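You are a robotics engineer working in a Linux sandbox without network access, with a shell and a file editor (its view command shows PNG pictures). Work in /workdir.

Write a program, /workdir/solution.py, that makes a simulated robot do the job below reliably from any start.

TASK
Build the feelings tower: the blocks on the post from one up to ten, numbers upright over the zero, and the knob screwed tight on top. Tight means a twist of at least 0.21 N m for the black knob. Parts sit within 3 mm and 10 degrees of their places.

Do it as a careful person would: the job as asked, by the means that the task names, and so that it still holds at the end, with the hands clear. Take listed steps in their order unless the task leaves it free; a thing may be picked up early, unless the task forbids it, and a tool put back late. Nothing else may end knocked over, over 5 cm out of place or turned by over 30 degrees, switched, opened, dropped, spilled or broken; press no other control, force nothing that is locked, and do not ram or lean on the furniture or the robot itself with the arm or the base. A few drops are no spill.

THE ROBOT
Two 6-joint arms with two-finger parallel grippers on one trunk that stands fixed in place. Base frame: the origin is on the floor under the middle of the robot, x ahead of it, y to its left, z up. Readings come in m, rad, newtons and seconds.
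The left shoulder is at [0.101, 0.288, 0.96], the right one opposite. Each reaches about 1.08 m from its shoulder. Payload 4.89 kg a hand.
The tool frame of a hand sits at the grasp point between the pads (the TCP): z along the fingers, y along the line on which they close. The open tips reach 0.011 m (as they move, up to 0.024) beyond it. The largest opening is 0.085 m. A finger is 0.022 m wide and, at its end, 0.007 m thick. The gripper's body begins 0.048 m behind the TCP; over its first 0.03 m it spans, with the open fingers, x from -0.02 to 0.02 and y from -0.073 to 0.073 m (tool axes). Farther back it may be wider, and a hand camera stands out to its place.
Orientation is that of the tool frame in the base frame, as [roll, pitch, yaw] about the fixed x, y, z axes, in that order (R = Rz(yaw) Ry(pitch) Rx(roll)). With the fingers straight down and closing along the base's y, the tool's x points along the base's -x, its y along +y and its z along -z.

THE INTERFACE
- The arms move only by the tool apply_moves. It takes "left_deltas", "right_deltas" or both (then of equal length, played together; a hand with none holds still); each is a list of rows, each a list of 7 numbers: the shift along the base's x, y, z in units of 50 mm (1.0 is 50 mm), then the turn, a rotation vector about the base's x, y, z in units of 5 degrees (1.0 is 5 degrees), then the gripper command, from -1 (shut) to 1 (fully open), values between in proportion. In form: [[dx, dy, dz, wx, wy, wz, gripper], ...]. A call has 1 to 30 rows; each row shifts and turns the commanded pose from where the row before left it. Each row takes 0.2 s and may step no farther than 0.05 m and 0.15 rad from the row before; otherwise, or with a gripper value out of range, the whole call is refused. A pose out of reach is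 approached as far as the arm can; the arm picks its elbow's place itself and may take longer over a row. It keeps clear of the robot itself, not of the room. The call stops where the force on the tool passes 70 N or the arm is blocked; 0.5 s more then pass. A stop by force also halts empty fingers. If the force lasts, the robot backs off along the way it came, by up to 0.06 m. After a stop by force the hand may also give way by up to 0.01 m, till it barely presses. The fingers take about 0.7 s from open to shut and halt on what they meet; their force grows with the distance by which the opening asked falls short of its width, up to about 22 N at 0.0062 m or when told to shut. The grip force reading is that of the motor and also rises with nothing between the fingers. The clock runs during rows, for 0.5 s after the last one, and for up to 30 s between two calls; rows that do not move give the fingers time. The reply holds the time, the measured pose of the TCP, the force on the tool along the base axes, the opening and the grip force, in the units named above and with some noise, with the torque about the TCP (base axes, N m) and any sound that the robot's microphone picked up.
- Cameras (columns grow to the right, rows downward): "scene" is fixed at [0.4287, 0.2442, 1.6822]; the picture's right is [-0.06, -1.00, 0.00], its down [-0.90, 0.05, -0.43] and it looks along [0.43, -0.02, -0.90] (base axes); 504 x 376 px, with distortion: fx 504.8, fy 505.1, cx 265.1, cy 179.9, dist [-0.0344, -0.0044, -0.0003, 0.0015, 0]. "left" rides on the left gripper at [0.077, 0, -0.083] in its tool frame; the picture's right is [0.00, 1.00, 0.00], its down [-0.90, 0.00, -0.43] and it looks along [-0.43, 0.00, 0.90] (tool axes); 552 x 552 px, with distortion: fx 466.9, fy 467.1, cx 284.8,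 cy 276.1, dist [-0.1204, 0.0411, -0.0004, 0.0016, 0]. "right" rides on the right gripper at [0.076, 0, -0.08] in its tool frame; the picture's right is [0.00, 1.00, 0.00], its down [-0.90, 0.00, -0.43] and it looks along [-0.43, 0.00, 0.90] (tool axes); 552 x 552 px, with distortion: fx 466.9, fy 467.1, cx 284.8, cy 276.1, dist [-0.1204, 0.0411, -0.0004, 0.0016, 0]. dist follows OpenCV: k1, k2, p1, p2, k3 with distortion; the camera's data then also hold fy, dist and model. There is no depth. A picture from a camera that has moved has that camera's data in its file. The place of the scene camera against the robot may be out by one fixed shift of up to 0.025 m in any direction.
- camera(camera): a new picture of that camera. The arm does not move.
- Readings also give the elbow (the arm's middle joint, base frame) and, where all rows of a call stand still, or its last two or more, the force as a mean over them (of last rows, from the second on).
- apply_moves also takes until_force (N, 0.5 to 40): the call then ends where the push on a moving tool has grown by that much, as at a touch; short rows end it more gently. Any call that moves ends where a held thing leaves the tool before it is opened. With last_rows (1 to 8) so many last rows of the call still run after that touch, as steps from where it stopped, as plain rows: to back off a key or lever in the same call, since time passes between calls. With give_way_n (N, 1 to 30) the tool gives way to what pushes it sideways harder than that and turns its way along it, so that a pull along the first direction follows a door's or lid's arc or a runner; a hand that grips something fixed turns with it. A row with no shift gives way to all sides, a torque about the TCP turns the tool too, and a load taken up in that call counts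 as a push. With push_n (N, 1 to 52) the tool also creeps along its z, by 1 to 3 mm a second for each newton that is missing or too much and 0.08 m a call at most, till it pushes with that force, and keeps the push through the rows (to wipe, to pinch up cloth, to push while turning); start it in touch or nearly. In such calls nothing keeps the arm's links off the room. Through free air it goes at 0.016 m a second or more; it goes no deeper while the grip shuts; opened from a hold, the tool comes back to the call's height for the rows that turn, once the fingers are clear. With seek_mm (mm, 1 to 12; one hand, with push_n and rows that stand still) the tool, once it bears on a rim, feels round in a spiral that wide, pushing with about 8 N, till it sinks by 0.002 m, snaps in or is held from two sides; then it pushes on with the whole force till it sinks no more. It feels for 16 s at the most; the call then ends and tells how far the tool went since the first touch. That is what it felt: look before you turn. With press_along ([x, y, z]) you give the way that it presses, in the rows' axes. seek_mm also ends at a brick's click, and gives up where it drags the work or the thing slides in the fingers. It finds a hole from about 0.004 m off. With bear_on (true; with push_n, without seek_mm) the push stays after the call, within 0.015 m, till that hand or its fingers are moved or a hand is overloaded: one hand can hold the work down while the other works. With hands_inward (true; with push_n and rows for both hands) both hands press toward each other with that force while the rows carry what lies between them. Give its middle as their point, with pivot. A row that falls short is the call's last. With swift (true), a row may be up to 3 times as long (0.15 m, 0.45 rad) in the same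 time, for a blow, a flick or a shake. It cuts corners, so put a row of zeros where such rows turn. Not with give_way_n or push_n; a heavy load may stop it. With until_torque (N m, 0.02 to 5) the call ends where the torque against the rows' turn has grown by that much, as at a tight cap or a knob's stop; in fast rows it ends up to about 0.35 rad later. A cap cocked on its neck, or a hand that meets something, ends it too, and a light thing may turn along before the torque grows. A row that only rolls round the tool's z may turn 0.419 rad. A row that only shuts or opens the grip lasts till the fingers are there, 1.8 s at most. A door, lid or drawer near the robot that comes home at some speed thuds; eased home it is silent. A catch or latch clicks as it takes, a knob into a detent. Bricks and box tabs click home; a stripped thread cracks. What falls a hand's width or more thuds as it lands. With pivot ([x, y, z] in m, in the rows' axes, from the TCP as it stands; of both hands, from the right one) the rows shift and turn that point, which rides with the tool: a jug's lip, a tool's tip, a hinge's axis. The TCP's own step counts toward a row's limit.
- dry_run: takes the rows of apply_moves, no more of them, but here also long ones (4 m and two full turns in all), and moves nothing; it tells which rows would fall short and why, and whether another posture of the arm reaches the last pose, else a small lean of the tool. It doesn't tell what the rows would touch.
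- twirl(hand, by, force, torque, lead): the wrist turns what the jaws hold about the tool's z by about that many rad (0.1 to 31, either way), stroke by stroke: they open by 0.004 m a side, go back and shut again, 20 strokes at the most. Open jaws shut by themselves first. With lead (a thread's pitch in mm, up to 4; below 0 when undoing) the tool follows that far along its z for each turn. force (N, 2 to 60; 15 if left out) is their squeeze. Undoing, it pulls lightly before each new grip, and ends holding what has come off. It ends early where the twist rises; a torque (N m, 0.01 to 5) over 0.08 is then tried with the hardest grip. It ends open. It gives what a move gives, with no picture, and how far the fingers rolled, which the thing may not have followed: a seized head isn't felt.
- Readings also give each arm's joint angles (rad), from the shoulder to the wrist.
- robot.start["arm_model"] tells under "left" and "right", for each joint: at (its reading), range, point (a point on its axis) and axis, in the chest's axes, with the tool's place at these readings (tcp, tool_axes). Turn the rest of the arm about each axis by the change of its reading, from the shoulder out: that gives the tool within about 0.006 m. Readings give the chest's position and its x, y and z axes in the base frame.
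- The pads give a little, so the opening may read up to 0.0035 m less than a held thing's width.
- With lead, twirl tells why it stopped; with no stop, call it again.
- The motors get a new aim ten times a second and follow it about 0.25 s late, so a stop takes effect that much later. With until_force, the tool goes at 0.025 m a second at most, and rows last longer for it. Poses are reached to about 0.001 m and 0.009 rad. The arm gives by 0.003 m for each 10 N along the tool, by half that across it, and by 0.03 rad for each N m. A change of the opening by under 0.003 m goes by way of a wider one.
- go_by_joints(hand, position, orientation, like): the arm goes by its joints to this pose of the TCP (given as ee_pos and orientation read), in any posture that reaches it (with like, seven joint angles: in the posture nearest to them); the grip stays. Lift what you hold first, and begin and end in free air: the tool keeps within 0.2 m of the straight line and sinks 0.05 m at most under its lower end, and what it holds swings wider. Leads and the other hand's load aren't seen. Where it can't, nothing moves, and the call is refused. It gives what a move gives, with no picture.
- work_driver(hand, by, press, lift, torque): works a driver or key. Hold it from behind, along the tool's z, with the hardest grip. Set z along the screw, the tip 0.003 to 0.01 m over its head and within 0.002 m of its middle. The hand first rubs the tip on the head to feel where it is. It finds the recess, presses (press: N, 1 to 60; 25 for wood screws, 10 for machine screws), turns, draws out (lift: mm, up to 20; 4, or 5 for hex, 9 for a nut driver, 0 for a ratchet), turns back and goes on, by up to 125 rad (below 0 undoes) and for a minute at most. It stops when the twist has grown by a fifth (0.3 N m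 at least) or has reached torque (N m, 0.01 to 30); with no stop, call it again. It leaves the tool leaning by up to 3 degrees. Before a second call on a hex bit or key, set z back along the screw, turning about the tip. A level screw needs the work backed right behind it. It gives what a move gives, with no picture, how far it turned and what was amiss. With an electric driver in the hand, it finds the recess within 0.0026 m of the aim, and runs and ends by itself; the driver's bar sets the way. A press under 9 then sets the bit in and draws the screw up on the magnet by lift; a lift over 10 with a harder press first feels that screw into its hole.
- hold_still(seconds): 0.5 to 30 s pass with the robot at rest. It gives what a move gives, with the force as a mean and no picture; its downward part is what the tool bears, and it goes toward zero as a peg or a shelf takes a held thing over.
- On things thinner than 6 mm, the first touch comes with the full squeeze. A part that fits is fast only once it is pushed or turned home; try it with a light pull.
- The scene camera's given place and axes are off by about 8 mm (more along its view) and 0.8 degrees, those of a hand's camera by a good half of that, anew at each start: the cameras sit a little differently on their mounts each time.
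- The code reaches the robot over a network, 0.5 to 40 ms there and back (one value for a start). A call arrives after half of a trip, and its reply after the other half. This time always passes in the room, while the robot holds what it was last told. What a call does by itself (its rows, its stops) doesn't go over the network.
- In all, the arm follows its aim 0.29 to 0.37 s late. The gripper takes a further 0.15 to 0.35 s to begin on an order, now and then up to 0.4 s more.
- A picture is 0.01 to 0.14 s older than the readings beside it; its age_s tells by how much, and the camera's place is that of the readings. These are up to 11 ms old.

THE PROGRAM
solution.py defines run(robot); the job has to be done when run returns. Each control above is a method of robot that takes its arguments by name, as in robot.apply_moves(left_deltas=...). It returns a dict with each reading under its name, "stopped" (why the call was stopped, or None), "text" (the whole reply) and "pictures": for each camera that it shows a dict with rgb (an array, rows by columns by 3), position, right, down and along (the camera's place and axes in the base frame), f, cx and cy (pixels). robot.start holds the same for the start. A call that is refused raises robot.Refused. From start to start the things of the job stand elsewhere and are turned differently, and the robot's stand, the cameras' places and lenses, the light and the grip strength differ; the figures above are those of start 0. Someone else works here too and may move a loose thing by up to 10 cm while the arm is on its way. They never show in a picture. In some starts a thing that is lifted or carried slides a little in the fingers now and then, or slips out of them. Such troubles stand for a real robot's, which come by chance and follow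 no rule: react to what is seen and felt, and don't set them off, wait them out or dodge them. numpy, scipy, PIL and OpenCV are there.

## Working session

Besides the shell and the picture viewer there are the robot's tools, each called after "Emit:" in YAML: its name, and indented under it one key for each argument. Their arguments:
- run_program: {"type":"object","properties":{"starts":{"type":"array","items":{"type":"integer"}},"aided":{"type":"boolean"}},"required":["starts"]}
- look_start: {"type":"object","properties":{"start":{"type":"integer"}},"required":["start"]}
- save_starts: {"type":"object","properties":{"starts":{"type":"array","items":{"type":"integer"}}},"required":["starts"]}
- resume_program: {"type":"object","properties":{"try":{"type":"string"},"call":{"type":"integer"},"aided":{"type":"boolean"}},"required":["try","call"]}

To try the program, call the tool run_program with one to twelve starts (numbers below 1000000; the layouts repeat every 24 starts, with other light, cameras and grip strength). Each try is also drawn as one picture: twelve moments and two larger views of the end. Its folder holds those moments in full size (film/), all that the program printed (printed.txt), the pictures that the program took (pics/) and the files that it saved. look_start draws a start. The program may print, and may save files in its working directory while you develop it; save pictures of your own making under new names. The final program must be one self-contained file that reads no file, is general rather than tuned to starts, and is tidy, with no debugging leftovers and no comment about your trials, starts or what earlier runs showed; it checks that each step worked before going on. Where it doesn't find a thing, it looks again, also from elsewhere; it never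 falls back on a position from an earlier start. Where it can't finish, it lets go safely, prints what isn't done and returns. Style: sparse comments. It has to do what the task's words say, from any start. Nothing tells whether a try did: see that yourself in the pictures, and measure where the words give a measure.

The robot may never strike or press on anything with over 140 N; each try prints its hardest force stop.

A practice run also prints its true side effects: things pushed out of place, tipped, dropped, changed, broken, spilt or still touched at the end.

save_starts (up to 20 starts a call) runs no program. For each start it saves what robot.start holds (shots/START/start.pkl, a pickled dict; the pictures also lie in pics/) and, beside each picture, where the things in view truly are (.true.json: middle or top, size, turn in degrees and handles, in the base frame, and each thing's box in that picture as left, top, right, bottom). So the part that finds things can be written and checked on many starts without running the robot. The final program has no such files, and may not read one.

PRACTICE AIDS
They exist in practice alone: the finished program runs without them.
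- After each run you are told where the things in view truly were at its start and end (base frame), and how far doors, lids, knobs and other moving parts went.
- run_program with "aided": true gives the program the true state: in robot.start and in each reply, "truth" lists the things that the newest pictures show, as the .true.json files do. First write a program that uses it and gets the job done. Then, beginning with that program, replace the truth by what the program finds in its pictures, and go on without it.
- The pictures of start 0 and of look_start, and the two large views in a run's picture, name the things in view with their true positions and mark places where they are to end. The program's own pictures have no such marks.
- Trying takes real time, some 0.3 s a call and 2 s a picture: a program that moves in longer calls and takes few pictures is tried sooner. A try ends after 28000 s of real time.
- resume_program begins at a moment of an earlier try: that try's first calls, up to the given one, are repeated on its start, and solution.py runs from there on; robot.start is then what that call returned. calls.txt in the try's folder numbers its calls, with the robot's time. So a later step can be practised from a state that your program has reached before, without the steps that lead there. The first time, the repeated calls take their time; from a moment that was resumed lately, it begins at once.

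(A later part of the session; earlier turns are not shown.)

```bash
cd /workdir; ls; wc -l src/*; cat mk.sh; cat src/a_head.py
```

```text
dev
mk.sh
pics
runs
shots
solution.py
src
start0
v
  137 src/a_head.py
  427 src/b_see.py
  493 src/c_plan.py
   97 src/d_hand.py
  594 src/e_job.py
 1748 total
#!/bin/bash
cd /workdir; if [ "$1" = final ]; then cat src/*.py > solution.py; else cat src/*.py dev/dbg.py "$@" > solution.py; fi; python -m pyflakes solution.py 2>/dev/null; python -c "import ast;ast.parse(open('solution.py').read())"
"""Builds the feelings tower: ten number blocks on the post, then the knob screwed tight."""
import contextlib
import copy
import heapq
import itertools

import cv2
import numpy as np
from scipy import ndimage
from scipy.spatial.distance import cdist
from scipy.spatial.transform import Rotation

DEG = np.pi / 180
UP = np.array([0.0, 0.0, 1.0])
RANDOM = np.random.default_rng(0)
CORNERS = np.array(list(itertools.product((-1.0, 1.0), repeat=3)))

BLOCK_HUES = (224, 193, 137, 91, 52.5, 40, 24, 7.5, 355.5, 281)
BLOCK_HUE_SPANS = (15, 15, 20, 18, 7, 7, 8, 7, 7, 28)
BLOCK_WIDTH, BLOCK_HEIGHT = 0.038, 0.018
KNOB_RADIUS, KNOB_HEIGHT = 0.0148, 0.0215
BASE_SIZE, BASE_TOP = (0.130, 0.100, 0.021), 0.028
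POST_WIDTH, POST_TOP, STUD_TOP = 0.014, 0.207, 0.218
THREAD_LEAD, THREAD_TRAVEL = 0.00125, 0.0075
BEVELS = {"block": 0.0016, "knob": 0.0005, "stand": 0.003}
SPEAKER_SIZE = (0.070, 0.070, 0.125)


class GiveUp(Exception):
    """The job cannot go on."""


class Retry(Exception):
    """A step did not work out and is to be planned anew."""


class Slipped(Exception):
    """The held part has left the fingers."""


def turn(vector):
    return Rotation.from_rotvec(vector).as_matrix()


def turn_of(matrix):
    return Rotation.from_matrix(matrix).as_rotvec()


def yawed(angle):
    return turn(angle * UP)


def heading(angle):
    return np.array([np.cos(angle), np.sin(angle), 0.0])


def unit(vector):
    return vector / np.linalg.norm(vector)


def first(option):
    return option[0]


def wrap(angle):
    return (angle + np.pi) % (2 * np.pi) - np.pi


class Box:
    def __init__(self, centre, axes, size):
        self.centre = np.array(centre, float)
        self.axes = np.array(axes, float)
        self.half = np.array(size, float) / 2

    @property
    def yaw(self):
        return np.arctan2(self.axes[1, 0], self.axes[0, 0])

    def to_base(self, points):
        return self.centre + points @ self.axes.T

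    def distance(self, points):
        over = np.abs((points - self.centre) @ self.axes) - self.half
        return np.linalg.norm(np.maximum(over, 0), axis=-1) + np.minimum(over.max(-1), 0)

    def hides(self, eye, points, margin=0.002):
        start = (eye - self.centre) @ self.axes
        ray = (points - eye) @ self.axes
        ray[np.abs(ray) < 1e-9] = 1e-9
        ends = np.array([(side * (self.half + margin) - start) / ray for side in (-1, 1)])
        enter, leave = ends.min(0).max(-1), ends.max(0).min(-1)
        return (enter < leave) & (leave > 0) & (enter < 0.99)


class Part(Box):
    """A block (1 to 10), the "knob" or the wooden base of the "stand"."""

    def __init__(self, name):
        self.name = name
        self.is_block = isinstance(name, int)
        if self.is_block:
            size = (0.037 + 0.003 * name, BLOCK_WIDTH, BLOCK_HEIGHT)
        else:
            size = BASE_SIZE if name == "stand" else (2 * KNOB_RADIUS, 2 * KNOB_RADIUS, KNOB_HEIGHT)
        super().__init__(np.zeros(3), np.eye(3), size)
        self.shape = CORNERS * self.half
        if name == "knob":
            self.shape = np.array([(r * heading(a) + z * UP) * self.half for a in np.arange(0, 360, 15) * DEG
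                                   for r, z in ((1, -1), (1, 0.72), (0.83, 1))])

    def __str__(self):
        return f"block {self.name}" if self.is_block else f"the {self.name}"

    def at(self, centre, axes=None):
        part = copy.copy(self)
        part.centre = np.array(centre, float)
        part.axes = np.array(self.axes if axes is None else axes)
        return part

    def offset(self, other):
        return float(np.abs(self.to_base(self.shape) - other.to_base(self.shape)).max())

    def rise(self):
        """Height of the centre over what the part lies on."""
        if self.name == "stand":
            return BASE_TOP - self.half[2]
        return -(self.shape @ self.axes[2]).min()

    def resting_axes(self):
        sides = [np.eye(3), turn([np.pi / 2, 0, 0]), turn([0, np.pi / 2, 0])]
        return sides[:3 if self.is_block else 2 if self.name == "knob" else 1]


def leaning_card(foot, yaw):
    """The room taken by a sheet that leans back on its prop, from the middle of its lower edge."""
    axes = yawed(yaw) @ turn([0, 20 * DEG, 0])
    return Box(foot + axes @ [0.098, 0, 0.14], axes, (0.2, 0.46, 0.34))
```

```bash
cd /workdir; cat src/b_see.py
```

```text
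# ---------------------------------------------------------------- seeing

class Picture:
    """A white-balanced picture; mount is the shared correction of its camera's place."""

    def __init__(self, data, mount, gain, blockers=()):
        self.raw = data["rgb"]
        self.mount = mount
        self.blockers = list(blockers)
        self.given_eye = np.array(data["position"], float)
        self.given_axes = Rotation.from_matrix(
            np.array([data["right"], data["down"], data["along"]], float).T).as_matrix()
        self.focal = np.array([data["f"], data.get("fy", data["f"])])
        self.middle = np.array([data["cx"], data["cy"]])
        self.dist = np.array(data.get("dist", np.zeros(5)), float)
        self.balance(gain)

    def balance(self, gain):
        self.rgb = (self.raw * gain).astype(np.float32)
        self.map_key = self.map = None

    @property
    def eye(self):
        return self.given_eye + self.given_axes @ self.mount[:3]

    @property
    def axes(self):
        return self.given_axes @ turn(self.mount[3:])

    def project(self, points):
        local = (points - self.eye) @ self.axes
        depth = np.maximum(local[..., 2], 1e-4)
        x, y = local[..., 0] / depth, local[..., 1] / depth
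        k1, k2, p1, p2, k3 = self.dist
        r = x * x + y * y
        bounded = np.minimum(r, 1.2)
        scale = 1 + bounded * (k1 + bounded * (k2 + bounded * k3))
        bent = np.stack([x * scale + 2 * p1 * x * y + p2 * (r + 2 * x * x),
                         y * scale + 2 * p2 * x * y + p1 * (r + 2 * y * y)], -1)
        return np.where(r[..., None] < 4, bent * self.focal + self.middle, -1e3)

    def shows(self, points, others=(), border=5):
        pixels = self.project(points)
        shown = ((pixels > border) & (pixels < np.array(self.raw.shape[1::-1]) - 1 - border)).all(-1)
        for box in [*self.blockers, *others]:
            shown[shown] = ~box.hides(self.eye, points[shown])
        return shown

    def sample(self, pixels):
        pixels = pixels.astype(np.float32)
        return cv2.remap(self.rgb, pixels[..., 0], pixels[..., 1], cv2.INTER_LINEAR,
                         borderMode=cv2.BORDER_REPLICATE)

    def table_map(self, height):
        """The picture laid onto the level plane at that height, and where it is valid."""
        if self.map_key != (height, *self.mount):
            points = map_point(np.moveaxis(np.indices(MAP_SHAPE), 0, -1), height)
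            valid = self.shows(points[::4, ::4].copy()).astype(np.uint8)
            valid = cv2.erode(valid, np.ones((2, 2), np.uint8)).repeat(4, 0).repeat(4, 1)
            self.map_key, self.map = (height, *self.mount), (self.sample(self.project(points)), valid > 0)
        return self.map


MAP_ORIGIN, MAP_CELL, MAP_SHAPE = np.array([0.52, -0.26]), 0.0015, (440, 760)


def map_point(cells, height):
    flat = MAP_ORIGIN + np.asarray(cells) * MAP_CELL
    return np.concatenate([flat, np.full(flat.shape[:-1] + (1,), height)], -1)


def map_cell(points, eye, height):
    """Where points seen from eye fall on the map at that height."""
    reach = (height - eye[2]) / np.minimum(points[..., 2:] - eye[2], -1e-3)
    return (eye[:2] + (points[..., :2] - eye[:2]) * reach - MAP_ORIGIN) / MAP_CELL


def white_gain(images):
    """Channel gains that make the table grey and of a set brightness."""
    pixels = np.concatenate([image[:image.shape[0] * 3 // 5:3, ::3].reshape(-1, 3) for image in images])
    logs = np.log(pixels[(pixels.min(1) > 25) & (pixels.max(1) < 240)].astype(float))
    cast = logs - logs.mean(1, keepdims=True)
    middle = np.median(cast, 0)
    for spread in (0.15, 0.08):
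        near = np.abs(cast - middle).max(1) < spread
        middle = np.median(cast[near], 0)
    return 100 / np.exp(middle + np.median(logs[near].mean(1)))


def ramp(value, low, high):
    return np.clip((value - low) / (high - low), 0, 1)


def colour_of(name, rgb):
    """How well each pixel fits the colour of a block or of the stand's wood, from 0 to 1."""
    hsv = cv2.cvtColor(rgb.reshape(1, -1, 3), cv2.COLOR_RGB2HSV).reshape(rgb.shape)
    hue, saturation, value = np.moveaxis(hsv, -1, 0)
    if name == "stand":
        wanted, span = 31, 13
        strong = ramp(saturation, 0.14, 0.3) * (1 - ramp(saturation, 0.6, 0.72))
    else:
        wanted, span = BLOCK_HUES[name - 1], BLOCK_HUE_SPANS[name - 1]
        least = 0.53 if name in (6, 7) else 0.36 if name in (5, 8, 9) else 0.25
        strong = ramp(saturation, least - 0.07, least + 0.07)
    off = np.abs((hue - wanted + 180) % 360 - 180)
    return strong * (1 - ramp(off, 0.8 * span, 1.3 * span)) * ramp(saturation * value, 3, 8)


def outline(part, picture, spacing):
    """Points on the part's silhouette (in its own axes) and the outward normals in the picture."""
    bevel = BEVELS.get(part.name, BEVELS["block"])
    core = part.shape * (1 - bevel / part.half)
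    local = (part.to_base(core) - picture.eye) @ picture.axes
    if local[:, 2].min() < 0.02:
        return np.zeros((0, 3)), np.zeros((0, 2))
    flat = (local[:, :2] / local[:, 2:] * picture.focal).astype(np.float32)
    ring = cv2.convexHull(flat, returnPoints=False)[:, 0]
    eye = (picture.eye - part.centre) @ part.axes
    points, alongs = [np.zeros((0, 3))], [np.zeros((0, 3))]
    for a, b in zip(ring, np.roll(ring, -1)):
        edge, ray = core[b] - core[a], (core[a] + core[b]) / 2 - eye
        out = np.cross(edge, ray)
        out /= np.linalg.norm(out)
        cut = 0.0
        if part.name != "knob":
            # A face that shows only as a sliver blurs into the edge behind it.
            facing = (np.abs(edge) < 1e-9) & (eye * np.sign(core[a]) > part.half - bevel)
            shown = np.abs(2 * part.half * out)[(np.abs(edge) < 1e-9) & ~facing].sum()
            if shown * picture.focal[0] / np.linalg.norm(ray) < 4.5:
                continue
            cut = (0.005 if part.name == "stand" else 0.0015) / np.linalg.norm(edge)
        count = int(np.clip(np.linalg.norm(flat[b] - flat[a]) * (1 - 2 * cut) / spacing + 0.7, 0, 40))
        shares = cut + (1 - 2 * cut) * (np.arange(count) + 0.5) / max(count, 1)
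        points.append(core[a] + shares[:, None] * edge + bevel * out)
        alongs.append(np.tile(edge * 0.01, (count, 1)))
    points, along = np.concatenate(points), np.concatenate(alongs)
    along = picture.project(part.to_base(points + along)) - picture.project(part.to_base(points))
    along /= np.linalg.norm(along, axis=1, keepdims=True) + 1e-12
    return points, along[:, ::-1] * [1, -1]


class Sighting:
    """The edges of a part that a picture shows within reach pixels of where they are expected."""

    def __init__(self, part, picture, reach, others=()):
        self.picture = picture
        points, normals = outline(part, picture, 3.0)
        shown = picture.shows(part.to_base(points), [box for box in others if box is not part])
        self.in_view = shown.mean() if len(points) >= 12 else 0.0
        self.expected = int(shown.sum())
        self.points, self.normals = points[shown], normals[shown]
        self.pixels = picture.project(part.to_base(self.points))
        self.contrast = np.zeros(0)
        if self.expected:
            self._measure(part, reach)

    def _measure(self, part, reach):
        steps = np.arange(-reach - 4, reach + 4.1, 0.5)
        line = self.pixels[:, None] + steps[:, None] * self.normals[:, None]
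        side = self.normals[:, None, ::-1] * [1, -1]
        rgb = sum(self.picture.sample(line + k * side) for k in (-1, 0, 1)) / 3
        knob = part.name == "knob"
        signal = -np.log(rgb.mean(-1) + 4) if knob else colour_of(part.name, rgb)
        drop = ndimage.correlate1d(signal, np.r_[np.ones(5), 0, -np.ones(5)] / 5, axis=1)[:, 8:-8]
        liked = np.minimum(drop, 0.9) + 0.05 * drop - 0.15 * np.abs(steps[8:-8]) / reach
        best = liked.argmax(1)
        rows = np.arange(len(best))
        contrast = drop[rows, best]
        window = rgb[rows[:, None], best[:, None] + np.arange(2, 15)]
        if not knob:
            window = window - 0.7 * window.mean(-1, keepdims=True)
        inner, outer = window[:, :3].mean(1, keepdims=True), window[:, -3:].mean(1, keepdims=True)
        share = ((window - outer) * (inner - outer)).sum(-1) / (((inner - outer) ** 2).sum(-1) + 1e-6)
        shift = 0.5 * (share[:, 2:-2].sum(1) - 4.5)
        good = (contrast > (0.12 if knob else 0.4)) & (np.abs(shift) < 2)
        self.pixels = (self.pixels + (steps[8 + best] + shift)[:, None] * self.normals)[good]
        self.points, self.normals, self.contrast = self.points[good], self.normals[good], contrast[good]

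    def misses(self, part):
        return ((self.picture.project(part.to_base(self.points)) - self.pixels) * self.normals).sum(1)

    def tolerance(self, part):
        return 1.0 + 0.0004 * self.picture.focal[0] / np.linalg.norm(part.centre - self.picture.eye)

    def hits(self, part):
        return int((np.abs(self.misses(part)) < self.tolerance(part)).sum())

    def equations(self, part, softness):
        """Weighted misses and their slopes for a shift and turn of the part and of the camera."""
        picture, points = self.picture, part.to_base(self.points)
        here = picture.project(points)
        slope = np.stack([((picture.project(points + 1e-5 * axis) - here) * self.normals).sum(1) / 1e-5
                          for axis in np.eye(3)], 1)
        misses = ((here - self.pixels) * self.normals).sum(1)
        weight = (1 + (misses / softness) ** 2) ** -0.5 * min(1.0, (40 / max(len(points), 1)) ** 0.5)
        own = np.hstack([slope, np.cross(points - part.centre, slope)])
        camera = -np.hstack([slope @ picture.axes, np.cross(points - picture.eye, slope) @ picture.axes])
        return weight * misses, weight[:, None] * own, weight[:, None] * camera


ON_TABLE = np.eye(6)[:, [0, 1, 5]]
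FREE = np.eye(6)


def nudge(part, step):
    part.centre = part.centre + step[:3]
    part.axes = turn(step[3:]) @ part.axes


def fit(part, pictures, freedom=ON_TABLE, reaches=(8, 4, 2), others=()):
    """Moves the part onto its edges; gives the share of the expected edge points that fit."""
    damping = freedom.T @ np.diag([1e4] * 3 + [20.0] * 3) @ freedom
    for reach in reaches:
        sightings = [Sighting(part, picture, reach, others) for picture in pictures]
        sightings = [s for s in sightings if s.in_view > 0.2]
        if sum(len(s.points) for s in sightings) < 10:
            return 0.0, sightings
        for softness in (reach / 2, reach / 4, 0.6):
            misses, slopes, _ = map(np.concatenate, zip(*[s.equations(part, softness) for s in sightings]))
            slopes = slopes @ freedom
            nudge(part, freedom @ np.linalg.solve(slopes.T @ slopes + damping, -slopes.T @ misses))
    return sum(s.hits(part) for s in sightings) / sum(s.expected for s in sightings), sightings


def calibrate(mount, table, tracks):
    """Adjusts a camera's mount, the table's height and the parts to all (part, sightings)."""
    size = 7 + 3 * len(tracks)
    prior = np.array([1e4] * 3 + [2e3] * 3 + [1e3] + [1e2, 1e2, 1.0] * len(tracks))
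    for softness in (8, 4, 2, 1, 0.6, 0.6):
        normal, pull = np.diag(prior), np.zeros(size)
        pull[:6] = -prior[:6] * mount
        for i, (part, sightings) in enumerate(tracks):
            index = np.r_[:7, 7 + 3 * i:10 + 3 * i]
            for sighting in sightings:
                misses, own, camera = sighting.equations(part, softness)
                slopes = np.hstack([camera, own[:, [2, 0, 1, 5]]])
                normal[np.ix_(index, index)] += slopes.T @ slopes
                pull[index] -= slopes.T @ misses
        step = np.linalg.solve(normal, pull)
        mount += step[:6]
        table += step[6]
        for i, (part, _) in enumerate(tracks):
            nudge(part, ON_TABLE @ step[7 + 3 * i:10 + 3 * i] + step[6] * FREE[2])
    return table


def likeness(name, picture, height):
    """A map of how much each cell looks like the part."""
    rgb, valid = picture.table_map(height)
    if name != "knob":
        return colour_of(name, rgb) * valid
    grey = cv2.GaussianBlur(np.log(rgb.max(-1) + 4), (0, 0), 1)
    around = cv2.morphologyEx(grey, cv2.MORPH_CLOSE, cv2.getStructuringElement(cv2.MORPH_ELLIPSE, (33, 33)))
    return ramp(around - grey, 0.15, 0.5) * valid


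def guesses(name, picture, table, any_side=False):
    """Poses on the table at which the part's silhouette covers a patch of its colour."""
    model = Part(name)
    height = table + model.rise()
    like, valid = likeness(name, picture, height), picture.table_map(height)[1]
    cell = 3 if name == "stand" else 1
    votes = ((2 * like - 0.8) * valid).astype(np.float32)[::cell, ::cell]
    across = 2 * model.half[1] / MAP_CELL / cell
    pad = int(4 * np.linalg.norm(model.half) / MAP_CELL / cell)
    padded = np.pad(votes, pad)
    density = cv2.blur(like.astype(np.float32)[::cell, ::cell], (int(across), int(across)))
    found = []
    for _ in range(6 if name == "knob" else 3):
        peak = np.array(np.unravel_index(density.argmax(), density.shape))
        if density.max() < 0.3:
            break
        cv2.circle(density, peak[::-1].tolist(), int(1.3 * across), 0, -1)
        patch = padded[peak[0]:peak[0] + 2 * pad, peak[1]:peak[1] + 2 * pad]
        for side in model.resting_axes()[:3 if any_side else 1]:
            best = None
            for yaw in np.arange(0, 180, 180 if name == "knob" and side[2, 2] > 0.9 else 7.5) * DEG:
                part = model.at(map_point(peak * cell, 0), yawed(yaw) @ side)
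                part.centre[2] = table + part.rise()
                ring = map_cell(part.to_base(part.shape), picture.eye, height) / cell
                low = np.floor(ring.min(0))
                stamp = np.zeros(np.minimum(np.ceil(ring.max(0) - low) + 1, 2 * pad).astype(int), np.float32)
                cv2.fillConvexPoly(stamp, cv2.convexHull(((ring - low)[:, ::-1] * 16).astype(np.int32)), 1, shift=4)
                cover = cv2.matchTemplate(patch, stamp, cv2.TM_CCORR)
                if best is None or cover.max() > best[0]:
                    place = np.array(np.unravel_index(cover.argmax(), cover.shape)) + peak - pad
                    part.centre[:2] += (place - low) * cell * MAP_CELL
                    best = cover.max(), cover.max() / stamp.sum(), part
            if best[1] > 0.3:
                found.append(best[2])
    return found


def tumbled(part, pictures, table):
    """Poses in every turn at the point near the part where the pictures agree on its colour."""
    heights = table + np.arange(0.01, 0.06, 0.008)
    cells = map_point(np.moveaxis(np.indices(MAP_SHAPE), 0, -1), part.centre[2])
    near = np.linalg.norm(cells - part.centre, axis=-1) < 0.08
    density = np.array([near * sum(cv2.GaussianBlur(likeness(part.name, picture, height), (0, 0), 8)
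                                   for picture in pictures) for height in heights])
    level, *cell = np.unravel_index(density.argmax(), density.shape)
    turns = Rotation.random(80 if part.is_block else 25, RANDOM).as_matrix()
    return [part.at(map_point(cell, heights[level]), axes) for axes in turns]


def track_of(name, pictures, table):
    """The part and its sightings in the pictures of a camera that is not yet calibrated, or None."""
    found = []
    for picture in pictures:
        for part in guesses(name, picture, table):
            share, sightings = fit(part, [picture])
            if share > 0.6 and sightings[0].in_view > 0.6:
                found.append((share, part, picture))
    if not found:
        return None
    groups = [[b for b in found if np.linalg.norm(a[1].centre - b[1].centre) < 0.025] for a in found]
    group = max(groups, key=lambda members: sum(member[0] ** 3 for member in members))
    best = max(group, key=lambda member: member[0])[1]
    fits = [fit(best.at(part.centre), [picture]) for _, part, picture in group]
    return best, [sighting for share, sightings in fits if share > 0.6 for sighting in sightings]


def ink(part, picture, middle, along, across, others=()):
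    """Amount of print on a patch of a face (own axes; along x across points out), None if unseen."""
    normal = part.axes @ np.cross(along, across)
    view = picture.eye - part.to_base(middle)
    facing = normal @ view / np.linalg.norm(normal) / np.linalg.norm(view)
    detail = facing * picture.focal[0] / np.linalg.norm(view) * 0.001
    u, v = (np.linspace(-1, 1, int(2 * np.linalg.norm(axis) / 0.0005) + 1) for axis in (along, across))
    points = part.to_base(middle + u[:, None, None] * along + v[None, :, None] * across)
    others = [box for box in others if box is not part]
    if detail < 0.55 or picture.shows(points[::3, ::3].copy(), others).mean() < 0.85:
        return None
    grey = np.log(picture.sample(picture.project(points)).mean(-1) + 4)
    kernel = np.ones((9, 9), np.uint8)
    dark = part.name in (4, 5, 6, 7, "stand")
    strokes = cv2.morphologyEx(grey, cv2.MORPH_BLACKHAT if dark else cv2.MORPH_TOPHAT, kernel)
    return float(np.sort(strokes.ravel())[-strokes.size // 4:].mean()), detail


def prints_of(part):
    """The patches that carry print: (middle, along, across) in the part's own axes."""
    (x, y, z), (ex, ey, ez) = part.half, np.eye(3)
    if part.name == "stand":
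        return [(np.array([0, -0.035, z]), 0.045 * ex, 0.006 * ey)]
    return [(np.array([x - 0.0068, 0.0085 - y, z]), 0.005 * ex, 0.0065 * ey),
            (np.array([0, -y, 0]), 0.006 * ex, 0.007 * ez)]


def read_print(part, pictures, others=()):
    """Turns the part, among the poses that look alike, so that its print is where it is seen.

    Gives the lead of the best pose over the next one."""
    flips = [np.eye(3), np.diag([-1.0, -1, 1])]
    if part.is_block:
        flips += [flip @ np.diag([1.0, -1, -1]) for flip in flips]
    if part.name == 1:
        flips += [flip @ yawed(np.pi / 2) for flip in flips]
    scores = []
    for flip in flips:
        trial, score = part.at(part.centre, part.axes @ flip), 0.0
        for patch in prints_of(part):
            seen = [ink(trial, picture, *patch, [b for b in others if b is not part]) for picture in pictures]
            seen = np.array([s for s in seen if s])
            if len(seen):
                score += np.average(np.clip(seen[:, 0] / 0.16 - 1, -1, 1), weights=seen[:, 1] ** 2)
        scores.append(score)
    scores[0] += 0.05
    order = np.argsort(-np.array(scores))
    part.axes = part.axes @ flips[order[0]]
    return scores[order[0]] - scores[order[1]]


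def log_slopes(picture, height, axis, gap):
    """Step of each colour's logarithm across gap cells of a map, zero where it is not valid."""
    rgb, valid = picture.table_map(height)
    logs = cv2.GaussianBlur(np.log(rgb + 4), (0, 0), 0.7)
    valid = ndimage.minimum_filter(valid, 2 * gap + 3, mode="constant")
    return (np.roll(logs, -gap, axis) - np.roll(logs, gap, axis)) * valid[..., None]


def find_wall(pictures, table):
    """The y of the table's left edge, where the wall stands."""
    score = np.zeros(MAP_SHAPE[1])
    rows = slice(*((np.array([0.62, 1.0]) - MAP_ORIGIN[0]) / MAP_CELL).astype(int))
    for picture in pictures:
        slopes = log_slopes(picture, table, 1, 1)[rows]
        sharp = slopes - (np.roll(slopes, 3, 1) + np.roll(slopes, -3, 1)) / 2
        tint = sharp[..., 1] - sharp[..., ::2].mean(-1)
        for signal, cap in ((sharp.mean(-1), 0.06), (tint, 0.02)):
            pieces = np.clip(signal, -cap, cap)[:240].reshape(6, 40, -1).mean(1) / cap
            score += np.abs(pieces).mean(0) ** 2
    ys = MAP_ORIGIN[1] + np.arange(MAP_SHAPE[1]) * MAP_CELL
    score[ys < 0.5] = 0
    return ys[score.argmax()]


def find_speaker(pictures, table):
    """The tall white box beside the work, by the four edges of its top."""
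    half = int(round(SPEAKER_SIZE[0] / 2 / MAP_CELL))
    edges = np.zeros((4,) + MAP_SHAPE)
    for picture in pictures:
        for axis in (0, 1):
            step = np.clip(log_slopes(picture, table + SPEAKER_SIZE[2], axis, 2).mean(-1), -0.3, 0.3)
            step = ndimage.uniform_filter1d(step, 2 * half - 6, axis=1 - axis)
            edges[2 * axis] += np.roll(step, half, axis)
            edges[2 * axis + 1] -= np.roll(step, -half, axis)
    score = edges.mean(0) + edges.min(0)
    cell = np.unravel_index(score.argmax(), MAP_SHAPE)
    return Box(map_point(cell, table + SPEAKER_SIZE[2] / 2), np.eye(3), SPEAKER_SIZE)


def find_sheet(pictures, table):
    """The instruction sheet that leans behind the work, by its bright lower edge."""
    step = sum(np.clip(log_slopes(picture, table, 0, 3).mean(-1), -0.1, 0.25) for picture in pictures)
    rows, columns = np.indices(MAP_SHAPE).astype(np.float32)
    length, best = int(0.42 / MAP_CELL), (-np.inf,)
    for slant in np.arange(-0.3, 0.3, 0.01):
        sheared = cv2.remap(step, columns, rows + np.float32(slant) * (columns - MAP_SHAPE[1] / 2), cv2.INTER_LINEAR)
        score = ndimage.uniform_filter1d(sheared, length, axis=1, mode="constant")
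        score[:int((0.92 - MAP_ORIGIN[0]) / MAP_CELL)] = 0
        best = max(best, (score.max(), slant, *np.unravel_index(score.argmax(), MAP_SHAPE)))
    _, slant, row, column = best
    foot = map_point([row + slant * (column - MAP_SHAPE[1] / 2), column], table)
    return leaning_card(foot, -np.arctan(slant))
```

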